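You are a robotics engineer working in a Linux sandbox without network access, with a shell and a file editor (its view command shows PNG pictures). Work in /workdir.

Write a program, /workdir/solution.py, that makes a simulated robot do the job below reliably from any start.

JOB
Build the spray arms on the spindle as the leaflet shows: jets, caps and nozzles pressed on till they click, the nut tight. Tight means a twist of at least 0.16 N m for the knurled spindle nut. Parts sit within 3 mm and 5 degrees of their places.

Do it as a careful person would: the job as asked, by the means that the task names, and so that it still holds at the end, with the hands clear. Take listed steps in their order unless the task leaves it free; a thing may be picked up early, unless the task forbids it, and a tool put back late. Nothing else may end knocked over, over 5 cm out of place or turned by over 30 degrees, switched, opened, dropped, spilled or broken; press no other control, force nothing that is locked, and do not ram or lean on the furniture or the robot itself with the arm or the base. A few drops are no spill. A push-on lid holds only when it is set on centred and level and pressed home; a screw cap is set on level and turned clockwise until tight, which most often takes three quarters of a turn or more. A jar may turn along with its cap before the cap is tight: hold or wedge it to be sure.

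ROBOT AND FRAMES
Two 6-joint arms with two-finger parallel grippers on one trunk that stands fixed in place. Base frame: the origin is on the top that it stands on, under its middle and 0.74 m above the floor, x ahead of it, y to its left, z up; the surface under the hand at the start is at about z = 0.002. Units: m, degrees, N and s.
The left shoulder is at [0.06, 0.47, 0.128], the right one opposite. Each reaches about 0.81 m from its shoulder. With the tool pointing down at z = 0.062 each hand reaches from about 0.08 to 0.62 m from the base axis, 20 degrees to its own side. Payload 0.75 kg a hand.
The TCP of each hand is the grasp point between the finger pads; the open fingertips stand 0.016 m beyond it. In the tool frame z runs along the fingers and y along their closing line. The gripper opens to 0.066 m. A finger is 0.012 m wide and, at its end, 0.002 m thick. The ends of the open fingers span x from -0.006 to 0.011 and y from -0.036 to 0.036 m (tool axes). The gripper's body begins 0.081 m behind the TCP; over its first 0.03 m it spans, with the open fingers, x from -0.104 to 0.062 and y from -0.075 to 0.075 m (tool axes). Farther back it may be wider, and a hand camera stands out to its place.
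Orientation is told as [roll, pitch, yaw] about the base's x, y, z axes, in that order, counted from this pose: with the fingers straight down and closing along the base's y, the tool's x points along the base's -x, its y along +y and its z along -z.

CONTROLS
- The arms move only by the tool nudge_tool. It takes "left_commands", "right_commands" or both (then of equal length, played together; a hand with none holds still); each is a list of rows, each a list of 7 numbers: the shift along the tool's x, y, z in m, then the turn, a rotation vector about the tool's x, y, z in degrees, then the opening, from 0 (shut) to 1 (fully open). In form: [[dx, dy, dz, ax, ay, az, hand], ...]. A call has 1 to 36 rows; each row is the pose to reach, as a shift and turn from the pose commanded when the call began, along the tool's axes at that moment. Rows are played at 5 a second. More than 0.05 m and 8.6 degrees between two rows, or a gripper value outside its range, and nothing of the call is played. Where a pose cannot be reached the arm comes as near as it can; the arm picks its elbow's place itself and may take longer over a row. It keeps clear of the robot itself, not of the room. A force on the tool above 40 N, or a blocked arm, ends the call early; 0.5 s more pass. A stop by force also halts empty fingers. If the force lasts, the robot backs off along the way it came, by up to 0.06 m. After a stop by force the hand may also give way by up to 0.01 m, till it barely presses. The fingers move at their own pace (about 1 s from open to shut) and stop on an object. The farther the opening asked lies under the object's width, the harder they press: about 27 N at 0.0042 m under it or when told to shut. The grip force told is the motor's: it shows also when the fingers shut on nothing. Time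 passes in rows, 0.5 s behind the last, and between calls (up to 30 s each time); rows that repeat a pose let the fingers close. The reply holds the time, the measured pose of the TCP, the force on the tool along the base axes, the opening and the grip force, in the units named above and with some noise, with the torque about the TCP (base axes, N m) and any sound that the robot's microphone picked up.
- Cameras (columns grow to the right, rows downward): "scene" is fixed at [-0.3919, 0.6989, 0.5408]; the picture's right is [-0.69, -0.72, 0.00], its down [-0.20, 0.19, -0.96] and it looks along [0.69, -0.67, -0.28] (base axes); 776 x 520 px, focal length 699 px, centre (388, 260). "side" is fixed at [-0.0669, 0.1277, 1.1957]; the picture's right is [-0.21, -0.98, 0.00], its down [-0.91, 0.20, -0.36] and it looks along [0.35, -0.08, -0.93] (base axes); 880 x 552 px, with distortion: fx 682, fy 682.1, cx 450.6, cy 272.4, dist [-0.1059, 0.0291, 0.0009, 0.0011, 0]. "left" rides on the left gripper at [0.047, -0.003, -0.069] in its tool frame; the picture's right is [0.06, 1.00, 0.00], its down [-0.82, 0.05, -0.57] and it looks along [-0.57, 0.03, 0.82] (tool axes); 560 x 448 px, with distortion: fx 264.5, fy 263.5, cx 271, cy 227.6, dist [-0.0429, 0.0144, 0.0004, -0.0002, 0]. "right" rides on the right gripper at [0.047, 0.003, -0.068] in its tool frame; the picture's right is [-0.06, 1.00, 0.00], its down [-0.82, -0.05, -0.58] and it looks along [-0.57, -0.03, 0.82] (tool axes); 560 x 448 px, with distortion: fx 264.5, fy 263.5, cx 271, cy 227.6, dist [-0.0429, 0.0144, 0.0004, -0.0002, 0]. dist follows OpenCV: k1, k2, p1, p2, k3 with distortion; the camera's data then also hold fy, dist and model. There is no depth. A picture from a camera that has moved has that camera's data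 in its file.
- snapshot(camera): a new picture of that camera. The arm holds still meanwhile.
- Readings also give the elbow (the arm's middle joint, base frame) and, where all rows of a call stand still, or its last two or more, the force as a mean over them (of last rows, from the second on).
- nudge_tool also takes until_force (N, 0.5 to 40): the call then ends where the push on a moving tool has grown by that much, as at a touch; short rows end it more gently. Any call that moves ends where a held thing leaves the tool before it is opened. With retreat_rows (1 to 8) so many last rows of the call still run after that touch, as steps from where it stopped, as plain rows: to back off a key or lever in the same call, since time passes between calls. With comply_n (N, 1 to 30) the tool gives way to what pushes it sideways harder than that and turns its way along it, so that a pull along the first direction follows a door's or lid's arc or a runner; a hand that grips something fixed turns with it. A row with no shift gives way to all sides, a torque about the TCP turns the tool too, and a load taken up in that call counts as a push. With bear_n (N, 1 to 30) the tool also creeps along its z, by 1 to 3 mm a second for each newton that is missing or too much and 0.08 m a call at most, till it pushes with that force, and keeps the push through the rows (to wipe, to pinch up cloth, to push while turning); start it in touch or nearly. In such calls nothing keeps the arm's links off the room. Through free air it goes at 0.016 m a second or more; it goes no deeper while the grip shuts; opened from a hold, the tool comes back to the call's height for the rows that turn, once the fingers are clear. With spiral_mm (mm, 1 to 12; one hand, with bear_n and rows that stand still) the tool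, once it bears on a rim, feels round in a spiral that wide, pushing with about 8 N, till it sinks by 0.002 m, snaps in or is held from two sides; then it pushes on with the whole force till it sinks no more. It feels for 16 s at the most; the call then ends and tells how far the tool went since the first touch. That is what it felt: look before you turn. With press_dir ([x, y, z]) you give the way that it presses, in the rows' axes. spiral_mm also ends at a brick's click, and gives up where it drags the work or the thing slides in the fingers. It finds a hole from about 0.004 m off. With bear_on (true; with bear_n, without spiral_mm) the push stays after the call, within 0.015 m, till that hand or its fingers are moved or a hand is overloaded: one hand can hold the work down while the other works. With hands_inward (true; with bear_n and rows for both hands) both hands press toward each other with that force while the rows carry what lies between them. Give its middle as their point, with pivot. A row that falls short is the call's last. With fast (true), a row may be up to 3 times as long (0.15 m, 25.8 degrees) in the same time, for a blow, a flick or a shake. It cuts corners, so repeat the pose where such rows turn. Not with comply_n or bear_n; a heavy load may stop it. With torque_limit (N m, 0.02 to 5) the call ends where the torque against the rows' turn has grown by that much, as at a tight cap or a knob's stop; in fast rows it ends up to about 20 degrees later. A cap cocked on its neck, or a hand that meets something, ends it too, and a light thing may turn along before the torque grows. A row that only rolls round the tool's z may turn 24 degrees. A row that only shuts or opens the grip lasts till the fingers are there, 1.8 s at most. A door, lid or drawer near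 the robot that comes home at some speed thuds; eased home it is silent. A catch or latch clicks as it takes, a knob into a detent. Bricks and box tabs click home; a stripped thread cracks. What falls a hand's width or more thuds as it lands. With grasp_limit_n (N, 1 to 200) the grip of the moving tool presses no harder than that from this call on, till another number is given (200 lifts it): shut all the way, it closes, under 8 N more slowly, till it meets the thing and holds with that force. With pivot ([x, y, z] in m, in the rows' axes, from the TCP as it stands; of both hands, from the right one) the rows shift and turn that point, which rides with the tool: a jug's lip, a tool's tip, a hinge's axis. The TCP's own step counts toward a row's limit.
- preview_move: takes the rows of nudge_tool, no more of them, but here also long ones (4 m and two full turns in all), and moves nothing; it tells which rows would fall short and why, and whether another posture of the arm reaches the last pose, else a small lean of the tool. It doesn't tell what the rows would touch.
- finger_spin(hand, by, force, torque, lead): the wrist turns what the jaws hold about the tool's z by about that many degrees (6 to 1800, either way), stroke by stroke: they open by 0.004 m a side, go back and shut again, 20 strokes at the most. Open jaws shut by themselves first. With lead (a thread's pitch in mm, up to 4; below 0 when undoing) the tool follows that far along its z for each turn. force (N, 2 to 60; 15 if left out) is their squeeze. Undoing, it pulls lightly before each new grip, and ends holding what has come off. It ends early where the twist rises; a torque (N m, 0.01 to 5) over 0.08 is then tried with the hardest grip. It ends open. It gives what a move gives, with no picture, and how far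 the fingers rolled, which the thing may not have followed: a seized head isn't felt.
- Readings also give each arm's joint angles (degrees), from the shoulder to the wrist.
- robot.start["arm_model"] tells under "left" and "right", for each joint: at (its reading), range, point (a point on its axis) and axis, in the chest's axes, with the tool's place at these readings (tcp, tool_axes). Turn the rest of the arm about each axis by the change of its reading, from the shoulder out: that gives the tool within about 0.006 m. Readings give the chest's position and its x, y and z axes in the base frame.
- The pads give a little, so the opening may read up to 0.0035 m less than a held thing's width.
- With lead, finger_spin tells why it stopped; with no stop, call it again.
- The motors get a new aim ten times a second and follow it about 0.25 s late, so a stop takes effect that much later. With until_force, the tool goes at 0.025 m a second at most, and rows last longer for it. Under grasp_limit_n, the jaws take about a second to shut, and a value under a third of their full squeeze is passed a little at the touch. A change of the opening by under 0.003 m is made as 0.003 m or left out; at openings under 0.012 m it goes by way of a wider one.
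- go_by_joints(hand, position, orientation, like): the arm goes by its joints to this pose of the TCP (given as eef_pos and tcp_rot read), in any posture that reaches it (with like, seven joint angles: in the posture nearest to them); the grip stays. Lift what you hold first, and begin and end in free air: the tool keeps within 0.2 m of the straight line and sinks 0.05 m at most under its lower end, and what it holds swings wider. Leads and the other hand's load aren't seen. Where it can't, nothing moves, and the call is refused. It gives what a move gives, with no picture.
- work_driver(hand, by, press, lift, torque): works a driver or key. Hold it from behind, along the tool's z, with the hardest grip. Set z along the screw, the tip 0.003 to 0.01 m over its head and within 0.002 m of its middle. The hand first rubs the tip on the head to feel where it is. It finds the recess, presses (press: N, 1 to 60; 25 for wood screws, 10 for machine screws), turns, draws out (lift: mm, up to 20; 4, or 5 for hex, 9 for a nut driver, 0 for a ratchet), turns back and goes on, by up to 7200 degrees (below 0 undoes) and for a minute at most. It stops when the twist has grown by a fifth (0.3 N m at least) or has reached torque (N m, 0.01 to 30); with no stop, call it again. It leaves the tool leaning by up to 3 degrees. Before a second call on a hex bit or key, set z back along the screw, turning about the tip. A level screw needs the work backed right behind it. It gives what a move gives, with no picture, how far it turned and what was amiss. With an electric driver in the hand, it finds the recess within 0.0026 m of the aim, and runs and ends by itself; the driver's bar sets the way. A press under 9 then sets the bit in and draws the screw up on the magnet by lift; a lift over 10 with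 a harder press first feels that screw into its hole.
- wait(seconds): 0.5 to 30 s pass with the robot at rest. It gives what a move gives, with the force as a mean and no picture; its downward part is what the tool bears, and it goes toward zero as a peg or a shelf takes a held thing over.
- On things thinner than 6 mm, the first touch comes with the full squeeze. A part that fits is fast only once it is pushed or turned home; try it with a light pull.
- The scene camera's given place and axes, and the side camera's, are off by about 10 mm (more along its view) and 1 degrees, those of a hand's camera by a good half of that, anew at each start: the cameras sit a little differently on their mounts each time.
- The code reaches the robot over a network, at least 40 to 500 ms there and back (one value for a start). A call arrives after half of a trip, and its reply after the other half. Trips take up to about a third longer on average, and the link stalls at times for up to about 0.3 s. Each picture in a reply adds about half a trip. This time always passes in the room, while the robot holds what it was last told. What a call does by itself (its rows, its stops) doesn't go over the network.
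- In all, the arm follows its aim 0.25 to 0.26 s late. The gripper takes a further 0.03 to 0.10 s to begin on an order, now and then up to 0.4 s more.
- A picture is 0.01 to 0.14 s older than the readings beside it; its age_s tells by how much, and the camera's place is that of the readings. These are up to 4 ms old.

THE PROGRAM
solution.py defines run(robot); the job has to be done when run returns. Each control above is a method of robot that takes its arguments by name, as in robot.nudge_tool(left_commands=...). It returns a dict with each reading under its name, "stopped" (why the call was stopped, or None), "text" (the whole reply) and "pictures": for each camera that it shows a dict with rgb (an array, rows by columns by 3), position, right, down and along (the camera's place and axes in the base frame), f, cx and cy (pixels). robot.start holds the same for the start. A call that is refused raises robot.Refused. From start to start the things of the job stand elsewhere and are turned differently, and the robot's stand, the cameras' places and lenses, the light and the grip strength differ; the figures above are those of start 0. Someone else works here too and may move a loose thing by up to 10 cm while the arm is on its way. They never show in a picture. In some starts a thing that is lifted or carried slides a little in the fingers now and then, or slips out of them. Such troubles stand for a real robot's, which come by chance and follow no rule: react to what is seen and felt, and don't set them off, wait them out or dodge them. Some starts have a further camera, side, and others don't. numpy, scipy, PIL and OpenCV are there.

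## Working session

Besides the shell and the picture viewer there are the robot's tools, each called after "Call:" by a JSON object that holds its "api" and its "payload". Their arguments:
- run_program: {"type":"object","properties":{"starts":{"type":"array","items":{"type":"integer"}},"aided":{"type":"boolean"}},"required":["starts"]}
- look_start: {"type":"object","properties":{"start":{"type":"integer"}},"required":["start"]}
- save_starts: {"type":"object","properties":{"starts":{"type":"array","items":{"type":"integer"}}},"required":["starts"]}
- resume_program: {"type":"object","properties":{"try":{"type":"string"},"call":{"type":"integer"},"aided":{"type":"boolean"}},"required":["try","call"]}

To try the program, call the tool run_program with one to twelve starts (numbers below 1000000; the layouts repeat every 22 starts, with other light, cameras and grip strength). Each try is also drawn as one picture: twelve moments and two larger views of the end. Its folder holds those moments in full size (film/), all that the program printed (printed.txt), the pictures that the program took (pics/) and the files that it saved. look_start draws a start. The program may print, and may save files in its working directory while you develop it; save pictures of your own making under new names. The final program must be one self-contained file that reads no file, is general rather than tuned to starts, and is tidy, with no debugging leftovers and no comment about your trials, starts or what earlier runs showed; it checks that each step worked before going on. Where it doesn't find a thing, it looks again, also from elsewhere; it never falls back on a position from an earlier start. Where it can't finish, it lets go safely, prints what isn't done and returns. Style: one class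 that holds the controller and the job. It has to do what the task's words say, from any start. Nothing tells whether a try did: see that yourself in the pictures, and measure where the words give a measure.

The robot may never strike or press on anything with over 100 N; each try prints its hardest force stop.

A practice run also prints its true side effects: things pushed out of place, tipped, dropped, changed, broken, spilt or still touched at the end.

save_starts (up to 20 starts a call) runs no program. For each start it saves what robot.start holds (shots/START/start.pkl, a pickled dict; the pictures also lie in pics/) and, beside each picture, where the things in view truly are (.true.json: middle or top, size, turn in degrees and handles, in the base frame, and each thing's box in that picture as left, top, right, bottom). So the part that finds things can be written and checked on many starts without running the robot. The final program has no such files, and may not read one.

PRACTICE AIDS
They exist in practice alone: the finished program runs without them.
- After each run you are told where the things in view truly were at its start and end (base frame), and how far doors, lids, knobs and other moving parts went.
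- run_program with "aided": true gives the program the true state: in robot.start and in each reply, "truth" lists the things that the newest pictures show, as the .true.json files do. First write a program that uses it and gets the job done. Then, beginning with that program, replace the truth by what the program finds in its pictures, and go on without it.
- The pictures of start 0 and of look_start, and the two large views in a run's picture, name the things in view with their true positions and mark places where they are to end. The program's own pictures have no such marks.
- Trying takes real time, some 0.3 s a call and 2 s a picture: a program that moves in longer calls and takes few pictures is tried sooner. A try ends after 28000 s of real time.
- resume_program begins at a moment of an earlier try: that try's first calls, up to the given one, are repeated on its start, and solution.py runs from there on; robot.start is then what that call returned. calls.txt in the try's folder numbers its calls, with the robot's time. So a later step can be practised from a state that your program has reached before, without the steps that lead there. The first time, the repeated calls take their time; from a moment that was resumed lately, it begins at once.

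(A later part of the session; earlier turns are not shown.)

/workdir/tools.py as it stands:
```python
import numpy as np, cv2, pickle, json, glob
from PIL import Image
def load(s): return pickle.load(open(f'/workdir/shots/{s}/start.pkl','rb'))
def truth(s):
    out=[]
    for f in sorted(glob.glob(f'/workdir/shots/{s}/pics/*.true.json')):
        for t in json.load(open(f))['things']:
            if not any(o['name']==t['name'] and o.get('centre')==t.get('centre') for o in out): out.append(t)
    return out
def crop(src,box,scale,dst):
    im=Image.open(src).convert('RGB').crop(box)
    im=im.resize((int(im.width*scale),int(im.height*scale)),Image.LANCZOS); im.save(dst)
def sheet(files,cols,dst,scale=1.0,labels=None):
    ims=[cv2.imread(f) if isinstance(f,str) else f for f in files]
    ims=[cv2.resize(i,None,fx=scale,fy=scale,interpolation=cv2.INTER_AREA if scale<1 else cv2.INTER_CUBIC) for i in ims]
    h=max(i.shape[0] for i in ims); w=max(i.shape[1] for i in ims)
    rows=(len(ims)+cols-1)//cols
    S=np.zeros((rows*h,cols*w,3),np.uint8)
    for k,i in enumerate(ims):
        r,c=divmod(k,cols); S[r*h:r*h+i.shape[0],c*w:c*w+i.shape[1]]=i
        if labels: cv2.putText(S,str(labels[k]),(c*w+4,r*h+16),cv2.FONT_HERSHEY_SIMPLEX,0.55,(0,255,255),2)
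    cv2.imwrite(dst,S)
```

View /workdir/tmp/a.png

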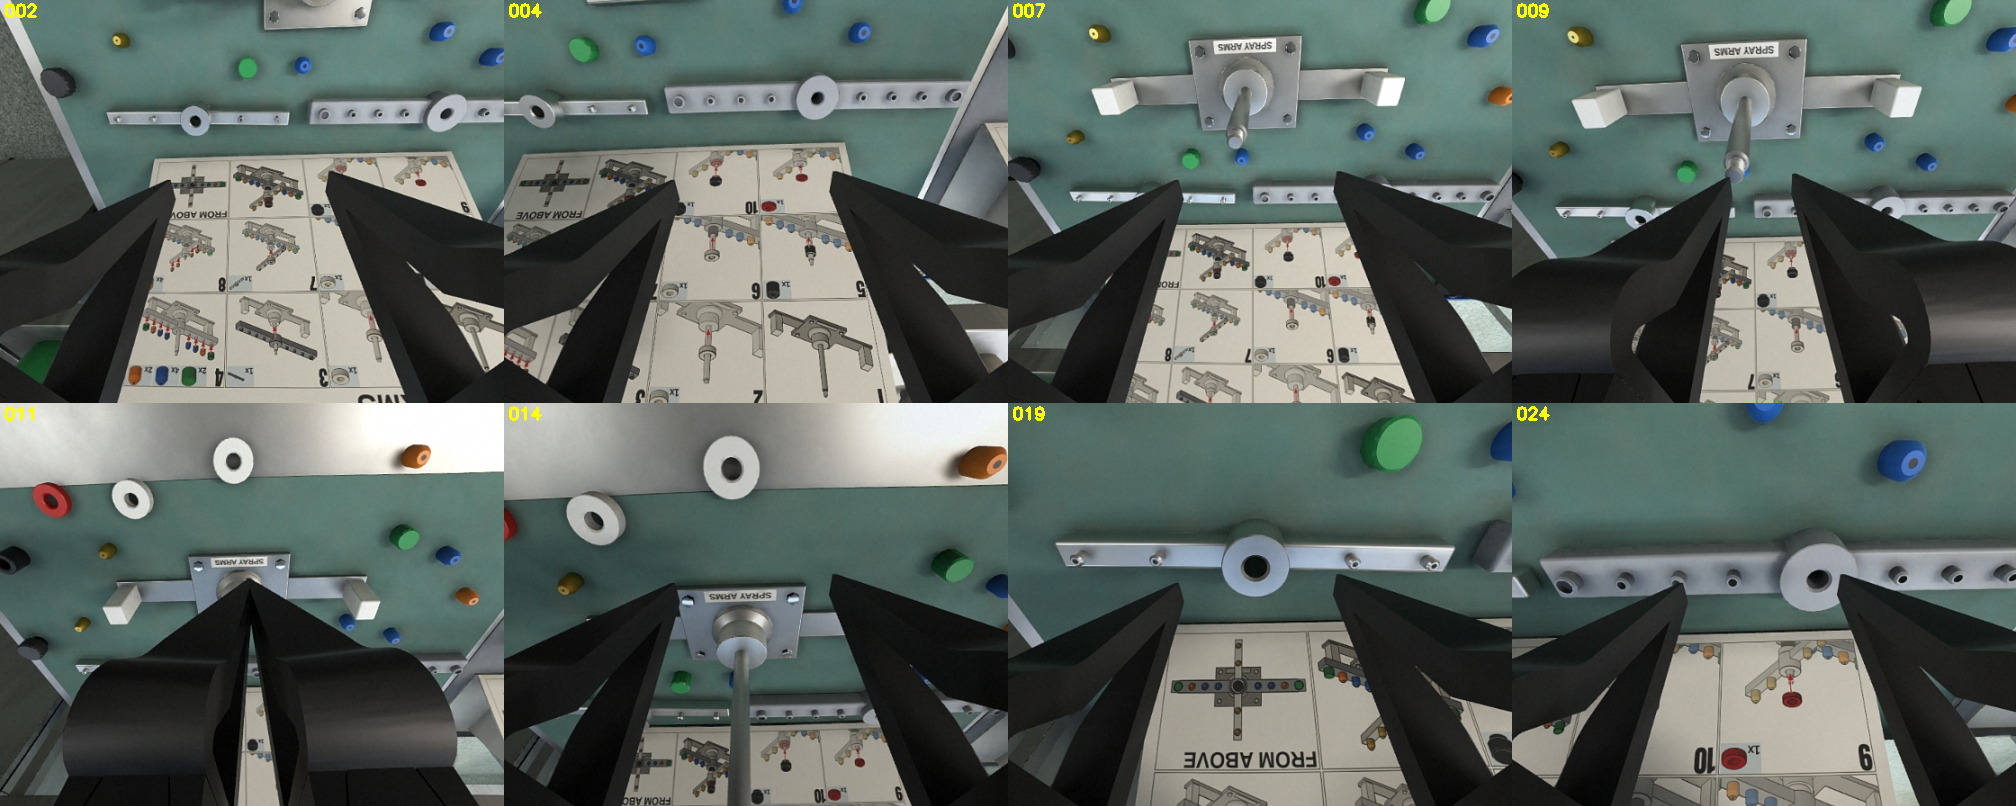

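View /workdir/tmp/b.png

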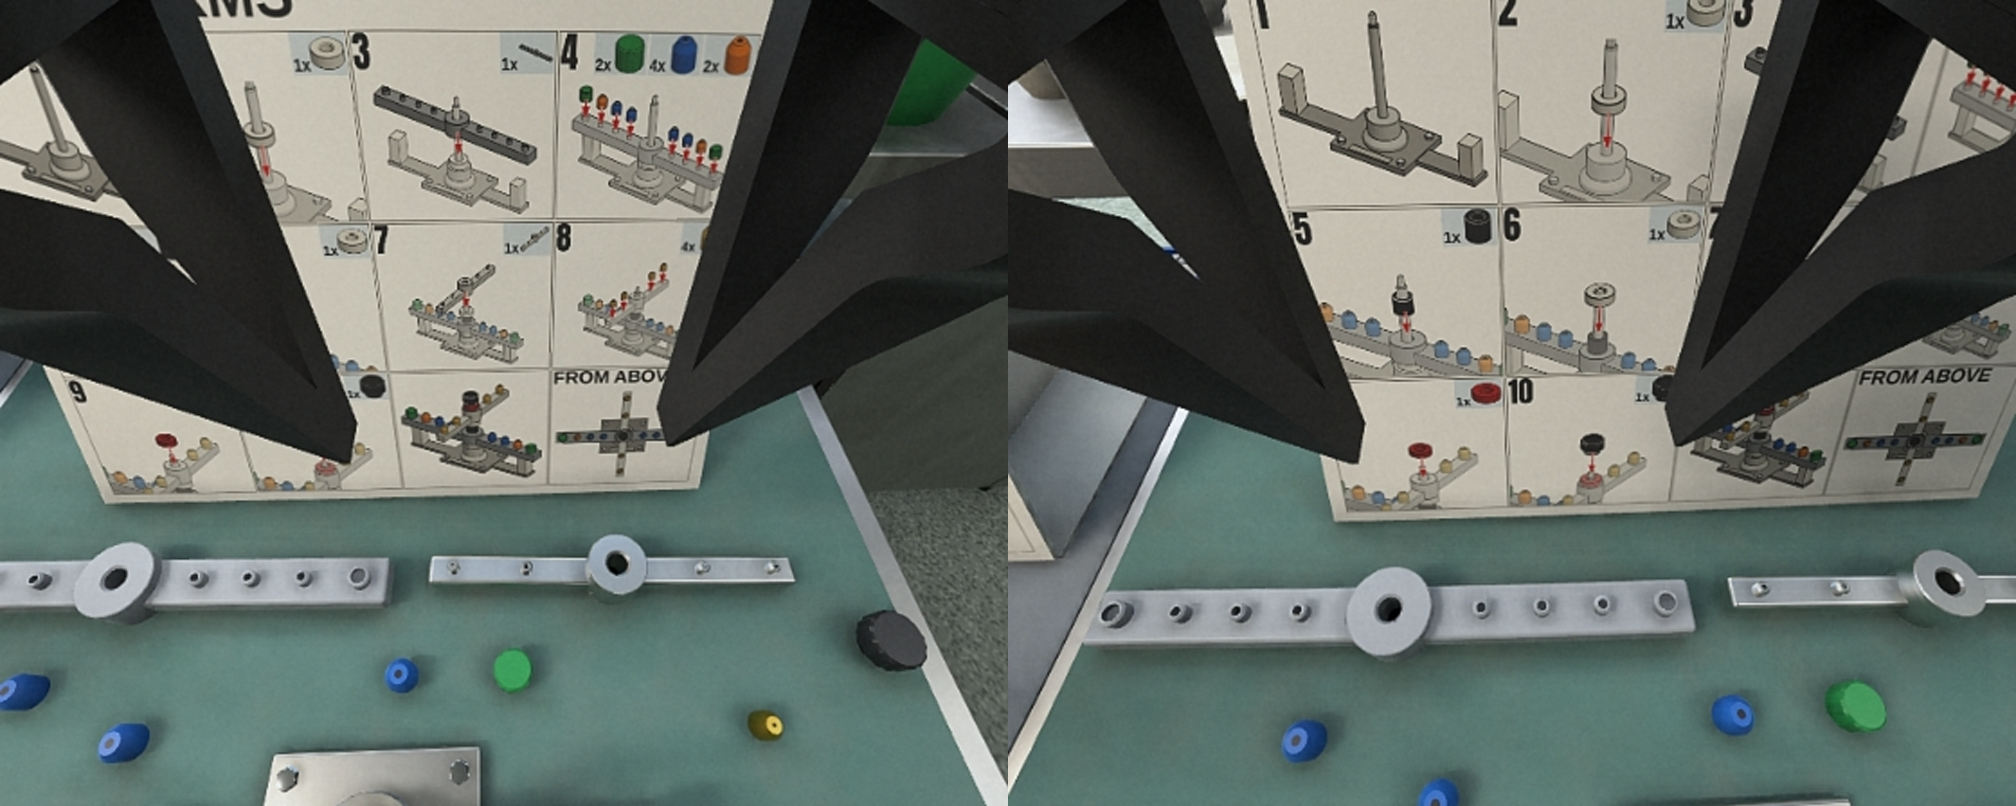

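```bash
cd /workdir
cat > devlog.py <<'E'
import pickle
class Logged:
    """wraps robot, logs all calls"""
    def __init__(s,robot):
        s.r=robot; s.start=robot.start; s.Refused=robot.Refused; s.f=open('log.pkl','wb'); s.n=0
        s._put('start',{},robot.start)
    def _put(s,name,kw,r):
        r={k:v for k,v in r.items()}
        if r.get('pictures'):
            import cv2
            P={}
            for c,p in r['pictures'].items():
                P[c]={k:v for k,v in p.items() if k!='rgb'}
                P[c]['png']=cv2.imencode('.png',p['rgb'][:,:,::-1],[cv2.IMWRITE_PNG_COMPRESSION,1])[1].tobytes()
            r['pictures']=P
        pickle.dump((s.n,name,kw,r),s.f); s.f.flush(); s.n+=1
    def __getattr__(s,name):
        fn=getattr(s.r,name)
        def call(**kw):
            try: r=fn(**kw)
            except s.Refused as e:
                s._put(name,kw,{'refused':str(e)}); raise
            s._put(name,kw,r); return r
        return call
E
cat >> tools.py <<'E'
def readlog(run):
    out=[]
    with open(f'/workdir/runs/{run}/log.pkl','rb') as f:
        while True:
            try: out.append(pickle.load(f))
            except Exception: break
    return out
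def rgb(p): return cv2.imdecode(np.frombuffer(p['png'],np.uint8),1)[:,:,::-1].copy()
E
cat > solution.py <<'E'
import numpy as np, sys
sys.path.insert(0,'/workdir')
from devlog import Logged
from scipy.spatial.transform import Rotation as Rot
R0=np.diag([-1.,1,-1])
def rot(rpy): return Rot.from_euler('xyz',rpy,degrees=True).as_matrix()@R0
def run(robot):
    robot=Logged(robot)
    r=robot.go_by_joints(hand='right',position=[0.3,-0.3,0.28],orientation=[0,0,0]); print(r['text'])
    C={'p':np.array([0.3,-0.3,0.28]),'R':rot([0,0,0])}
    def move(p,rpy,g=1.0,hold=1):
        P,R=C['p'],C['R']
        d=R.T@(np.array(p)-P); w=Rot.from_matrix(R.T@rot(rpy)).as_rotvec(degrees=True)
        n=int(max(np.linalg.norm(d)/0.03,np.linalg.norm(w)/7))+1
        rows=[list(d*k/n)+list(w*k/n)+[g] for k in range(1,n+1)]
        r=robot.nudge_tool(right_commands=rows+[rows[-1]]*hold); C['p']=np.array(p,float); C['R']=rot(rpy)
        print(np.round(p,4),rpy,r['stopped'],np.round((np.array(r['right_eef_pos'])-p)*1000,1),r['right_tcp_rot'],r['right_ft_force'],r['right_joint angles'])
    def snap(c='right'): robot.snapshot(camera=c)
    rng=np.random.default_rng(1)
    for p,a in [([.3,-.3,.28],[0,0,0]),([.25,-.15,.28],[0,0,0]),([.25,-.15,.22],[0,0,0]),([.25,-.15,.28],[0,0,0]),([.25,-.3,.25],[0,0,0]),([.25,-.15,.28],[0,0,0]),([.25,-.05,.25],[0,0,0]),([.25,-.15,.28],[0,0,0]),
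        ([.3,-.22,.23],[0,0,0]),([.3,-.22,.23],[0,0,30]),([.3,-.22,.23],[0,0,60]),([.33,-.22,.23],[0,0,90]),([.35,-.15,.23],[0,0,90]),([.35,-.3,.23],[0,0,90]),([.3,-.22,.23],[0,0,0]),([.3,-.22,.23],[0,0,-45]),([.35,-.22,.23],[0,0,-90]),([.35,-.1,.23],[0,0,-90]),([.35,-.33,.23],[0,0,-90]),
        ([.3,-.22,.23],[0,0,0]),([.3,-.22,.23],[0,20,0]),([.3,-.22,.23],[0,-20,0]),([.3,-.22,.23],[20,0,0]),([.3,-.22,.23],[-20,0,0]),([.4,-.22,.23],[0,0,0]),([.4,-.1,.22],[0,0,0]),([.4,-.4,.22],[0,0,0]),([.3,-.45,.22],[0,0,0]),([.2,-.35,.22],[0,0,0]),
        ([.2,-.3,.12],[0,0,0]),([.2,-.22,.08],[0,0,0]),([.2,-.1,.12],[0,0,0]),([.28,-.02,.12],[0,0,0]),([.36,-.04,.12],[0,0,0]),([.28,-.02,.12],[0,0,-40]),([.28,-.02,.22],[0,0,0]),([.3,-.4,.22],[0,0,0]),([.3,-.42,.12],[0,0,0]),([.36,-.42,.1],[0,0,0]),([.36,-.42,.1],[0,0,45]),([.3,-.3,.25],[0,0,0])]:
        move(p,a,hold=2); snap()
    # small steps
    p=np.array([.34,-.2,.21]); move(p,[0,0,0]); snap()
    for ax in range(3):
        for st in [1,1,1,1,2,2,-1,-1,-1,-1,-2,-2,-2,-2,2,2]:
            p=p.copy(); p[ax]+=st*0.002; move(p,[0,0,0],hold=0); snap()
    for k in range(3): print(robot.wait(seconds=1.0)['right_eef_pos'])
    for g in (0.75,0.5,0.25,0.0): move(p,[0,0,0],g,hold=3); snap()
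    snap('scene'); snap('side')
E
```

```text
(no output)
```

Call:
{"api": "run_program", "payload": {"starts": [0]}}

```text
start 0: the program ran to its end; ended at 188 s after 194 calls; force stops 0; side effects: none; picture: runs/004_start0/film.png
truly, at the start (base frame, m): bearing ring middle [0.211, -0.231, 0.007], turned -126.0 degrees; wash arm middle [0.475, -0.066, 0.015], turned -91.0 degrees; spacer sleeve middle [0.293, -0.477, 0.013], turned -52.0 degrees; bearing ring middle [0.238, -0.326, 0.008], turned 7.0 degrees; rinse arm middle [0.475, -0.368, 0.017], turned -92.0 degrees; thrust washer middle [0.236, -0.405, 0.007], turned 174.0 degrees; drive jet middle [0.211, -0.075, 0.009], turned 97.0 degrees; wash jet middle [0.394, -0.095, 0.011], turned 148.0 degrees; wash jet middle [0.303, -0.006, 0.011], turned -33.0 degrees; wash jet middle [0.419, -0.028, 0.011], turned 136.0 degrees; wash jet middle [0.421, -0.24, 0.011], turned 100.0 degrees; drive jet middle [0.357, 0.043, 0.011], turned 156.0 degrees; flushing cap middle [0.422, -0.303, 0.01], turned -104.0 degrees; flushing cap middle [0.281, -0.062, 0.01], turned -111.0 degrees; rinse nozzle middle [0.249, -0.512, 0.011], turned -17.0 degrees; rinse nozzle middle [0.163, -0.159, 0.009], turned 106.0 degrees
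truly, at the end (base frame, m): bearing ring middle [0.211, -0.231, 0.007], turned -126.0 degrees; wash arm middle [0.475, -0.066, 0.015], turned -91.0 degrees; spacer sleeve middle [0.293, -0.477, 0.013], turned -52.0 degrees; bearing ring middle [0.238, -0.326, 0.008], turned 7.0 degrees; rinse arm middle [0.475, -0.368, 0.017], turned -92.0 degrees; thrust washer middle [0.236, -0.405, 0.007], turned 174.0 degrees; drive jet middle [0.211, -0.075, 0.009], turned 97.0 degrees; wash jet middle [0.394, -0.095, 0.011], turned 148.0 degrees; wash jet middle [0.303, -0.006, 0.011], turned -33.0 degrees; wash jet middle [0.419, -0.028, 0.011], turned 136.0 degrees; wash jet middle [0.421, -0.24, 0.011], turned 100.0 degrees; drive jet middle [0.357, 0.043, 0.011], turned 156.0 degrees; flushing cap middle [0.422, -0.303, 0.01], turned -104.0 degrees; flushing cap middle [0.281, -0.062, 0.01], turned -111.0 degrees; rinse nozzle middle [0.249, -0.512, 0.011], turned -17.0 degrees; rinse nozzle middle [0.163, -0.159, 0.009], turned 106.0 degrees
0, 0, 0] None [-0.5 -2.2 -8.2] [-0.8, 0.8, 0.1] [-6.9, -7.1, -5.2] [43.8, 6.1, 0.0, 86.7, 0.0, 88.4, 43.6]
[ 0.34  -0.2    0.216] [0, 0, 0] None [-0.8 -2.1 -8.6] [-0.8, 0.8, 0.1] [-4.9, -5.2, -5.0] [43.8, 6.1, 0.0, 86.4, 0.0, 88.7, 43.7]
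[ 0.34  -0.2    0.218] [0, 0, 0] None [-0.3 -2.  -7.4] [-0.7, 0.7, 0.1] [-6.8, -7.1, -5.0] [43.8, 6.1, 0.0, 85.7, 0.0, 89.2, 43.7]
[ 0.34  -0.2    0.222] [0, 0, 0] None [-0.6 -2.1 -7.8] [-0.8, 0.8, 0.1] [-5.9, -4.9, -6.1] [43.8, 6.1, 0.0, 85.0, 0.0, 90.0, 43.7]
[ 0.34  -0.2    0.226] [0, 0, 0] None [-0.4 -1.8 -7.4] [-0.8, 0.8, 0.1] [-6.5, -6.7, -5.6] [43.8, 6.1, 0.0, 84.2, 0.0, 90.8, 43.7]
[ 0.34  -0.2    0.224] [0, 0, 0] None [-0.3 -1.7 -5.2] [-0.7, 0.8, 0.1] [-3.2, -3.7, -1.7] [43.8, 6.1, 0.0, 84.1, 0.0, 90.8, 43.7]
[ 0.34  -0.2    0.222] [0, 0, 0] None [ 0.2 -1.3 -3.3] [-0.6, 0.6, 0.1] [0.1, 0.6, 3.4] [43.8, 6.2, 0.0, 84.1, 0.0, 90.6, 43.7]
[ 0.34 -0.2   0.22] [0, 0, 0] None [ 0.8 -0.6 -2.3] [-0.5, 0.5, 0.1] [2.8, 2.7, 5.0] [43.8, 6.2, 0.0, 84.3, 0.0, 90.2, 43.7]
[ 0.34  -0.2    0.218] [0, 0, 0] None [ 0.4 -0.9 -3. ] [-0.5, 0.6, 0.1] [3.5, 3.2, 4.5] [43.8, 6.2, 0.0, 84.8, 0.0, 89.8, 43.7]
[ 0.34  -0.2    0.214] [0, 0, 0] None [ 0.3 -0.8 -3.3] [-0.5, 0.6, 0.1] [2.5, 1.7, 4.4] [43.8, 6.2, 0.0, 85.6, 0.0, 89.0, 43.7]
[ 0.34 -0.2   0.21] [0, 0, 0] None [ 0.7 -0.6 -2.1] [-0.4, 0.5, 0.1] [1.9, 1.8, 5.0] [43.8, 6.2, 0.0, 86.1, 0.1, 88.3, 43.7]
[ 0.34  -0.2    0.206] [0, 0, 0] None [ 0.3 -0.7 -2.6] [-0.5, 0.5, 0.1] [2.7, 2.6, 5.4] [43.8, 6.2, 0.0, 87.0, 0.1, 87.5, 43.7]
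[ 0.34  -0.2    0.202] [0, 0, 0] None [ 0.2 -0.8 -3. ] [-0.4, 0.5, 0.1] [1.9, 2.7, 3.9] [43.8, 6.2, 0.0, 87.8, 0.1, 86.7, 43.7]
[ 0.34  -0.2    0.206] [0, 0, 0] None [-0.6 -1.6 -7.3] [-0.6, 0.7, 0.1] [-2.3, -2.7, -2.6] [43.8, 6.2, 0.0, 87.8, 0.1, 86.9, 43.7]
[ 0.34 -0.2   0.21] [0, 0, 0] None [-1.1 -2.  -8. ] [-0.8, 0.9, 0.1] [-5.7, -5.0, -5.4] [43.8, 6.2, 0.0, 87.3, 0.1, 87.8, 43.7]
[0.339, -0.2019, 0.2024]
[0.3392, -0.2018, 0.2024]
[0.3393, -0.2017, 0.2027]
[ 0.34 -0.2   0.21] [0, 0, 0] None [-0.7 -1.6 -7.1] [-0.8, 0.8, 0.1] [-4.5, -4.9, -4.9] [43.8, 6.3, 0.0, 87.0, 0.1, 87.9, 43.7]
[ 0.34 -0.2   0.21] [0, 0, 0] None [-0.7 -1.5 -6.5] [-0.8, 0.9, 0.1] [-4.5, -4.5, -3.8] [43.8, 6.3, 0.0, 86.9, 0.1, 88.0, 43.7]
[ 0.34 -0.2   0.21] [0, 0, 0] None [-0.7 -1.4 -6.2] [-0.8, 0.9, 0.0] [-4.5, -4.8, -3.4] [43.8, 6.3, 0.0, 86.9, 0.1, 88.0, 43.7]
[ 0.34 -0.2   0.21] [0, 0, 0] None [-0.6 -1.3 -6. ] [-0.7, 0.8, 0.0] [-3.4, -2.8, -1.4] [43.8, 6.3, 0.0, 86.8, 0.1, 88.1, 43.7]
```

```bash
cd /workdir; sed -n 1,3p runs/004_start0/printed.txt; sed -n 10,100p runs/004_start0/printed.txt | sed 's/None//; s/  */ /g' | cut -c1-150
```

```text
clock: 1.3
left_eef_pos: [0.3007, 0.4704, 0.325]
left_tcp_rot: [0.0, 0.6, 0.0]
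right_eef_pos: [0.3018, -0.2992, 0.2745]
right_tcp_rot: [-1.0, 1.2, 0.1]
right_ft_force: [8.6, 5.3, 6.4]
right_torque: [-0.15, 0.29, 0.02]
right_gripper_width: 0.0661
right_gripper_force: 0.0
right_joint angles: [35.3, -10.5, 0.0, 92.7, -0.1, 99.3, 35.1]
right_elbow: [0.063, -0.4679, 0.4339]
chest position: [-0.0, -0.0002, 0.128]
chest axes: [[1.0, 0.0, 0.0], [0.0, 1.0, 0.0], [0.0, 0.0, 1.0]]
[ 0.3 -0.3 0.28] [0, 0, 0] [ 1.9 0.9 -5.7] [-0.9, 1.1, 0.1] [7.1, 5.1, 5.4] [35.3, -10.5, 0.0, 92.8, -0.1, 99.2, 35.1]
[ 0.25 -0.15 0.28] [0, 0, 0] [-0.8 -1.4 -4.3] [-0.7, 0.4, 0.1] [-5.3, -9.2, -7.7] [59.3, 3.5, 0.0, 76.5, 0.1, 100.8, 59.1]
[ 0.25 -0.15 0.22] [0, 0, 0] [ 0.1 0.7 -7.9] [-1.2, 0.7, 0.1] [6.2, 9.5, 3.0] [59.3, 3.5, 0.0, 88.8, 0.1, 89.1, 59.2]
[ 0.25 -0.15 0.28] [0, 0, 0] [-1. -1.8 -6.9] [-0.8, 0.5, 0.0] [-4.5, -7.0, -7.3] [59.3, 3.5, 0.0, 77.2, 0.1, 100.4, 59.2]
[ 0.25 -0.3 0.25] [0, 0, 0] [ 0.6 2.1 -4.5] [-0.7, 0.8, -0.1] [5.8, 6.8, 5.7] [42.1, -18.5, 0.0, 105.9, 0.0, 93.7, 42.1]
[ 0.25 -0.15 0.28] [0, 0, 0] [-0.2 -2. -6.9] [-0.6, 0.5, 0.0] [-4.7, -9.6, -7.4] [59.1, 3.4, 0.0, 77.2, 0.1, 100.2, 59.1]
[ 0.25 -0.05 0.25] [0, 0, 0] [-1.2 -2.2 -7.2] [-0.8, 0.4, 0.0] [-6.3, -15.1, -8.4] [65.7, 21.9, 0.0, 56.8, 0.1, 102.1, 65.6]
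[ 0.25 -0.15 0.28] [0, 0, 0] [ -0.2 2.7 -10.4] [-1.2, 0.8, -0.1] [7.2, 11.0, 4.7] [59.5, 4.5, 0.0, 76.5, 0.1, 100.4, 59.6]
[ 0.3 -0.22 0.23] [0, 0, 0] [ 0.4 2.1 -8.7] [-1.1, 1.1, -0.1] [8.4, 9.0, 4.4] [46.3, -1.1, 0.0, 92.6, 0.0, 90.0, 46.3]
[ 0.3 -0.22 0.23] [0, 0, 30] [ 0.2 1.9 -8.7] [-0.4, 1.5, 30.0] [4.9, 6.9, 1.6] [46.3, -1.2, 0.0, 92.7, 0.0, 90.0, 16.3]
[ 0.3 -0.22 0.23] [0, 0, 60] [ 0.1 1.6 -8.6] [0.4, 1.5, 59.9] [6.1, 6.9, 0.8] [46.3, -1.2, 0.0, 92.8, 0.0, 90.0, -13.7]
[ 0.33 -0.22 0.23] [0, 0, 90] [-2.5 -0.7 -6.2] [0.8, 0.7, 90.1] [-7.7, -6.3, -5.4] [43.0, 1.9, 0.0, 88.6, 0.0, 90.6, -47.1]
[ 0.35 -0.15 0.23] [0, 0, 90] [-0.9 -2.1 -7.6] [0.8, 0.8, 90.0] [-7.5, -10.1, -6.3] [47.7, 14.9, 0.0, 71.4, 0.0, 94.9, -42.4]
[ 0.35 -0.3 0.23] [0, 0, 90] [ 1.5 0. -7.4] [1.4, 0.9, 90.0] [10.6, 5.3, 3.5] [30.3, -3.0, 0.0, 94.7, -0.1, 90.1, -59.7]
[ 0.3 -0.22 0.23] [0, 0, 0] [-1. -2.8 -4.8] [-0.6, 0.6, 0.2] [-5.3, -6.4, -5.1] [45.9, -2.4, 0.0, 93.4, 0.1, 89.9, 45.7]
[ 0.3 -0.22 0.23] [0, 0, -45] [-1.2 -2.1 -4.7] [-0.8, 0.0, -44.8] [-1.3, -2.7, -0.3] [46.1, -2.4, 0.0, 93.4, 0.1, 89.9, 90.8]
[ 0.35 -0.22 0.23] [0, 0, -90] [-2.7 -0.5 -5.6] [-0.9, -0.6, -89.6] [-4.8, -3.2, -2.6] [40.9, 4.8, 0.0, 84.8, 0.1, 91.4, 130.4]
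[ 0.35 -0.1 0.23] [0, 0, -90] [-1.6 -1.5 -6. ] [-0.7, -0.6, -89.9] [-10.0, -12.8, -5.9] [51.9, 23.5, 0.0, 58.0, 0.2, 99.4, 141.7]
[ 0.35 -0.33 0.23] [0, 0, -90] [ 1.4 0.4 -5.6] [-1.3, -0.6, -90.0] [9.3, 4.4, 3.6] [25.7, -5.8, 0.0, 97.4, 0.0, 89.8, 115.7]
[ 0.3 -0.22 0.23] [0, 0, 0] [-0.9 -1.9 -5.1] [-0.6, 0.7, -0.2] [-6.2, -5.5, -4.2] [46.0, -2.2, 0.0, 93.2, 0.2, 89.9, 46.2]
[ 0.3 -0.22 0.23] [0, 20, 0] [-1.6 0. -5.2] [-0.9, 20.5, -0.3] [-8.1, -7.1, -4.6] [39.3, 7.6, 0.0, 83.4, 12.7, 105.2, 41.0]
[ 0.3 -0.22 0.23] [0, -20, 0] [ 0.9 1. -7.7] [-1.1, -18.9, 0.3] [5.9, 9.4, 3.9] [55.3, -9.3, 0.0, 103.6, -16.5, 76.1, 57.8]
[ 0.3 -0.22 0.23] [20, 0, 0] [ 1.6 1.2 -3.4] [19.4, 0.2, -0.1] [3.2, 3.0, 2.6] [37.3, -10.3, 0.0, 103.9, 16.0, 75.0, 34.8]
[ 0.3 -0.22 0.23] [-20, 0, 0] [-0.4 -1.3 -4.7] [-20.5, 0.7, 0.0] [-7.5, -8.2, -3.9] [52.8, 7.9, 0.0, 83.0, -12.2, 105.7, 51.0]
[ 0.4 -0.22 0.23] [0, 0, 0] [-1.1 -0.4 -6.4] [-0.7, 0.9, -0.2] [-6.3, -4.3, -2.2] [36.4, 13.0, 0.0, 73.9, 0.0, 94.3, 36.5]
[ 0.4 -0.1 0.22] [0, 0, 0] [-0.1 0.1 -6.3] [-0.6, 0.7, 0.0] [-12.2, -15.1, -7.4] [47.4, 32.9, 0.0, 44.4, 0.1, 103.6, 47.4]
[ 0.4 -0.4 0.22] [0, 0, 0] [ 0.2 1.3 -8. ] [-0.3, 1.5, -0.2] [12.3, 2.9, 3.6] [11.8, -1.1, 0.0, 94.5, 0.0, 88.3, 12.0]
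[ 0.3 -0.45 0.22] [0, 0, 0] [ 0.5 -0.2 -3.8] [0.0, 0.7, -0.1] [7.9, 0.1, 2.4] [4.7, -21.8, 0.0, 114.2, 0.0, 88.3, 4.7]
[ 0.2 -0.35 0.22] [0, 0, 0] [ 0.6 1.7 -1.5] [-0.1, 0.4, -0.1] [5.5, 3.3, 2.3] [40.7, -32.8, 0.0, 121.7, 0.3, 91.6, 40.7]
[ 0.2 -0.3 0.12] [0, 0, 0] [-1.3 -1.4 0.3] [0.1, 0.2, -0.2] [0.9, -0.1, 4.6] [50.4, -22.8, 0.0, 133.8, 0.2, 69.0, 50.5]
[ 0.2 -0.22 0.08] [0, 0, 0] [-3.2 -5. -3.9] [-0.8, 0.6, -0.2] [-4.1, -7.6, -0.2] [60.7, -5.9, 0.0, 127.5, 0.2, 59.4, 60.7]
[ 0.2 -0.1 0.12] [0, 0, 0] [-1.5 -4. -6. ] [-0.6, 0.4, -0.2] [-3.8, -8.9, -2.5] [69.2, 10.0, 0.0, 99.4, 0.2, 71.4, 69.3]
[ 0.28 -0.02 0.12] [0, 0, 0] [-3.9 -3.4 -7.9] [-0.8, 0.5, -0.2] [-7.2, -13.2, -2.2] [64.1, 30.3, 0.0, 68.4, 0.1, 82.3, 64.2]
[ 0.36 -0.04 0.12] [0, 0, 0] [-1.2 -3.1 -8.7] [-0.7, 0.6, -0.4] [-9.0, -14.4, -3.2] [55.0, 36.2, 0.0, 58.3, 0.1, 86.4, 55.3]
[ 0.28 -0.02 0.12] [0, 0, -40] [ 0. -1.6 -17. ] [-2.1, -0.5, -39.9] [7.3, 15.0, 0.4] [63.9, 32.3, 0.0, 66.8, 0.1, 83.1, 103.7]
[ 0.28 -0.02 0.22] [0, 0, 0] [ 0.7 -1.4 -7.7] [-0.8, 0.4, -0.4] [-7.5, -16.7, -8.6] [63.8, 32.0, 0.0, 46.3, 0.1, 102.6, 64.2]
[ 0.3 -0.4 0.22] [0, 0, 0] [ 1.3 -0.4 -4.3] [-0.4, 0.7, 0.1] [8.7, 3.3, 2.0] [16.2, -19.8, 0.0, 112.7, -0.2, 87.9, 16.1]
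[ 0.3 -0.42 0.12] [0, 0, 0] [-0.2 -0.3 -0.9] [-0.2, 0.2, 0.1] [-0.1, 0.3, 4.8] [11.9, -17.2, 0.0, 129.4, -0.2, 68.1, 11.8]
[ 0.36 -0.42 0.1 ] [0, 0, 0] [-6.5 -1.3 -4.8] [-0.3, 1.1, 0.1] [-8.6, -1.2, -0.9] [9.5, -4.7, 0.0, 121.9, -0.2, 63.9, 9.4]
[ 0.36 -0.42 0.1 ] [0, 0, 45] [-4.3 -0.8 -4.7] [0.6, 0.7, 44.8] [-4.9, -0.5, 0.4] [9.4, -4.5, 0.0, 121.6, 0.0, 63.8, -35.5]
[ 0.3 -0.3 0.25] [0, 0, 0] [-0.5 -1.6 -6.1] [-0.4, 0.7, 0.1] [-4.0, -2.8, -5.8] [35.1, -12.0, 0.0, 100.2, 0.1, 92.7, 34.9]
[ 0.34 -0.2 0.21] [0, 0, 0] [-1.5 -3.1 -6.1] [-0.7, 0.9, 0.2] [-6.9, -7.6, -3.1] [43.7, 6.0, 0.0, 87.2, 0.1, 88.0, 43.5]
[ 0.342 -0.2 0.21 ] [0, 0, 0] [-1.6 -1. -5.9] [-0.6, 0.8, 0.2] [-8.0, -6.5, -4.2] [43.7, 6.3, 0.0, 86.7, 0.1, 88.0, 43.5]
[ 0.344 -0.2 0.21 ] [0, 0, 0] [-2.7 -0.6 -5.8] [-0.6, 0.7, 0.2] [-8.1, -7.4, -4.6] [43.7, 6.5, 0.0, 86.5, 0.1, 88.0, 43.5]
[ 0.346 -0.2 0.21 ] [0, 0, 0] [-2.6 -0.4 -5.5] [-0.5, 0.6, 0.2] [-8.4, -7.6, -5.7] [43.5, 6.7, 0.0, 86.1, 0.1, 88.0, 43.3]
[ 0.348 -0.2 0.21 ] [0, 0, 0] [-2.4 -0.3 -5.6] [-0.5, 0.6, 0.2] [-8.1, -7.0, -5.4] [43.3, 7.0, 0.0, 85.7, 0.1, 88.1, 43.1]
[ 0.352 -0.2 0.21 ] [0, 0, 0] [-2.3 -0.1 -5.9] [-0.5, 0.6, 0.2] [-8.8, -6.9, -4.0] [42.9, 7.7, 0.0, 84.9, 0.1, 88.2, 42.7]
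[ 0.356 -0.2 0.21 ] [0, 0, 0] [-3.3 -0.5 -5.7] [-0.4, 0.5, 0.1] [-7.9, -7.9, -5.5] [42.6, 8.0, 0.0, 84.4, 0.1, 88.3, 42.4]
[ 0.354 -0.2 0.21 ] [0, 0, 0] [-0.8 -0.1 -5.6] [-0.4, 0.5, 0.2] [-2.8, -1.7, -1.8] [42.6, 8.1, 0.0, 84.2, 0.1, 88.4, 42.4]
[ 0.352 -0.2 0.21 ] [0, 0, 0] [ 1.1 -0.1 -5.7] [-0.5, 0.6, 0.1] [5.4, 3.9, 2.3] [42.6, 8.1, 0.0, 84.3, 0.1, 88.4, 42.4]
[ 0.35 -0.2 0.21] [0, 0, 0] [ 1.9 0.3 -6.6] [-0.6, 0.7, 0.1] [7.5, 5.9, 2.4] [42.8, 8.1, 0.0, 84.5, 0.1, 88.4, 42.6]
[ 0.348 -0.2 0.21 ] [0, 0, 0] [ 2.9 -0.5 -8.5] [-0.8, 0.9, 0.1] [8.4, 7.5, 3.6] [42.8, 8.1, 0.0, 84.8, 0.1, 88.4, 42.6]
[ 0.344 -0.2 0.21 ] [0, 0, 0] [ 2.5 -0.1 -10.7] [-1.1, 1.2, 0.1] [10.8, 9.0, 4.4] [43.3, 7.9, 0.0, 85.6, 0.1, 88.2, 43.1]
[ 0.34 -0.2 0.21] [0, 0, 0] [ 2.7 0.3 -10.7] [-1.1, 1.2, 0.1] [10.3, 9.0, 2.9] [43.7, 7.4, 0.0, 86.3, 0.1, 88.1, 43.5]
[ 0.336 -0.2 0.21 ] [0, 0, 0] [ 1.4 -0.1 -10.1] [-1.1, 1.2, 0.1] [9.5, 9.1, 3.3] [44.2, 6.6, 0.0, 87.2, 0.1, 87.9, 44.0]
[ 0.332 -0.2 0.21 ] [0, 0, 0] [ 1.2 0.7 -10.7] [-1.1, 1.2, 0.2] [9.4, 9.5, 3.1] [44.7, 6.1, 0.0, 88.0, 0.1, 87.6, 44.5]
[ 0.336 -0.2 0.21 ] [0, 0, 0] [ -2. -0.5 -10.7] [-1.1, 1.2, 0.1] [-1.3, -1.1, -4.6] [44.5, 6.0, 0.0, 88.0, 0.1, 87.6, 44.3]
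[ 0.34 -0.2 0.21] [0, 0, 0] [-2.4 -0.6 -6.5] [-0.7, 0.7, 0.1] [-6.3, -5.9, -5.1] [44.1, 6.0, 0.0, 87.3, 0.1, 87.7, 44.0]
[ 0.34 -0.198 0.21 ] [0, 0, 0] [-2.1 -2.3 -6. ] [-0.6, 0.7, 0.1] [-7.2, -7.1, -5.4] [44.1, 6.0, 0.0, 87.1, 0.1, 87.7, 44.0]
[ 0.34 -0.196 0.21 ] [0, 0, 0] [-1.3 -3.2 -5.8] [-0.5, 0.6, 0.1] [-7.5, -7.9, -5.1] [44.2, 6.2, 0.0, 86.8, 0.1, 87.8, 44.0]
[ 0.34 -0.194 0.21 ] [0, 0, 0] [-1.2 -3.1 -5.6] [-0.5, 0.5, 0.1] [-7.4, -8.1, -4.6] [44.4, 6.5, 0.0, 86.4, 0.0, 87.9, 44.2]
[ 0.34 -0.192 0.21 ] [0, 0, 0] [-1. -3.1 -6.1] [-0.5, 0.6, 0.1] [-8.2, -8.0, -6.0] [44.6, 6.8, 0.0, 86.1, 0.0, 87.9, 44.4]
[ 0.34 -0.188 0.21 ] [0, 0, 0] [-1.1 -3.1 -6.5] [-0.5, 0.6, 0.1] [-7.4, -7.3, -4.1] [45.0, 7.4, 0.0, 85.4, 0.0, 88.0, 44.8]
[ 0.34 -0.184 0.21 ] [0, 0, 0] [-1.5 -2.7 -6.2] [-0.5, 0.5, 0.1] [-7.0, -7.5, -4.5] [45.5, 7.9, 0.0, 84.7, 0.0, 88.2, 45.3]
[ 0.34 -0.186 0.21 ] [0, 0, 0] [-1.2 -0.3 -6.1] [-0.5, 0.5, 0.1] [-2.5, -2.2, -1.6] [45.5, 8.0, 0.0, 84.6, 0.0, 88.2, 45.3]
[ 0.34 -0.188 0.21 ] [0, 0, 0] [-0.9 1.2 -6.2] [-0.5, 0.5, 0.2] [1.6, 2.0, 0.5] [45.4, 8.0, 0.0, 84.6, 0.0, 88.2, 45.2]
[ 0.34 -0.19 0.21] [0, 0, 0] [-0.3 1.2 -7.6] [-0.7, 0.7, 0.2] [5.4, 5.6, 2.0] [45.1, 8.0, 0.0, 84.9, 0.0, 88.2, 44.9]
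[ 0.34 -0.192 0.21 ] [0, 0, 0] [-0.4 2.2 -8.7] [-0.8, 0.8, 0.2] [6.9, 8.0, 2.6] [45.0, 8.0, 0.0, 85.1, 0.0, 88.2, 44.8]
[ 0.34 -0.196 0.21 ] [0, 0, 0] [ 0.5 2.3 -10.7] [-1.1, 1.2, 0.1] [9.2, 10.4, 3.7] [44.6, 7.9, 0.0, 85.6, 0.0, 88.2, 44.4]
[ 0.34 -0.2 0.21] [0, 0, 0] [ 0.3 2.2 -10.4] [-1.2, 1.2, 0.1] [9.8, 10.0, 2.9] [44.1, 7.3, 0.0, 86.3, 0.0, 88.1, 44.0]
[ 0.34 -0.204 0.21 ] [0, 0, 0] [ 0.9 1.7 -11.1] [-1.1, 1.2, 0.1] [10.0, 9.2, 2.8] [43.6, 6.8, 0.0, 87.1, 0.0, 87.8, 43.5]
[ 0.34 -0.208 0.21 ] [0, 0, 0] [ -0.2 1.9 -10.4] [-1.1, 1.2, 0.1] [9.8, 9.2, 3.8] [43.3, 6.1, 0.0, 87.8, 0.0, 87.7, 43.1]
[ 0.34 -0.204 0.21 ] [0, 0, 0] [ -0.3 -2.2 -10.4] [-1.1, 1.2, 0.1] [1.1, 0.0, -1.9] [43.3, 6.1, 0.0, 87.8, 0.0, 87.7, 43.2]
[ 0.34 -0.2 0.21] [0, 0, 0] [-0.5 -2.3 -6.8] [-0.7, 0.7, 0.1] [-6.5, -7.4, -3.8] [43.8, 6.1, 0.0, 87.2, 0.0, 87.8, 43.6]
[ 0.34 -0.2 0.212] [0, 0, 0] [-0.8 -2.5 -7.6] [-0.8, 0.8, 0.1] [-6.9, -6.2, -4.7] [43.8, 6.1, 0.0, 86.9, 0.0, 88.1, 43.6]
[ 0.34 -0.2 0.214] [0, 0, 0] [-0.5 -2.2 -8.2] [-0.8, 0.8, 0.1] [-6.9, -7.1, -5.2] [43.8, 6.1, 0.0, 86.7, 0.0, 88.4, 43.6]
[ 0.34 -0.2 0.216] [0, 0, 0] [-0.8 -2.1 -8.6] [-0.8, 0.8, 0.1] [-4.9, -5.2, -5.0] [43.8, 6.1, 0.0, 86.4, 0.0, 88.7, 43.7]
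[ 0.34 -0.2 0.218] [0, 0, 0] [-0.3 -2. -7.4] [-0.7, 0.7, 0.1] [-6.8, -7.1, -5.0] [43.8, 6.1, 0.0, 85.7, 0.0, 89.2, 43.7]
[ 0.34 -0.2 0.222] [0, 0, 0] [-0.6 -2.1 -7.8] [-0.8, 0.8, 0.1] [-5.9, -4.9, -6.1] [43.8, 6.1, 0.0, 85.0, 0.0, 90.0, 43.7]
[ 0.34 -0.2 0.226] [0, 0, 0] [-0.4 -1.8 -7.4] [-0.8, 0.8, 0.1] [-6.5, -6.7, -5.6] [43.8, 6.1, 0.0, 84.2, 0.0, 90.8, 43.7]
[ 0.34 -0.2 0.224] [0, 0, 0] [-0.3 -1.7 -5.2] [-0.7, 0.8, 0.1] [-3.2, -3.7, -1.7] [43.8, 6.1, 0.0, 84.1, 0.0, 90.8, 43.7]
```

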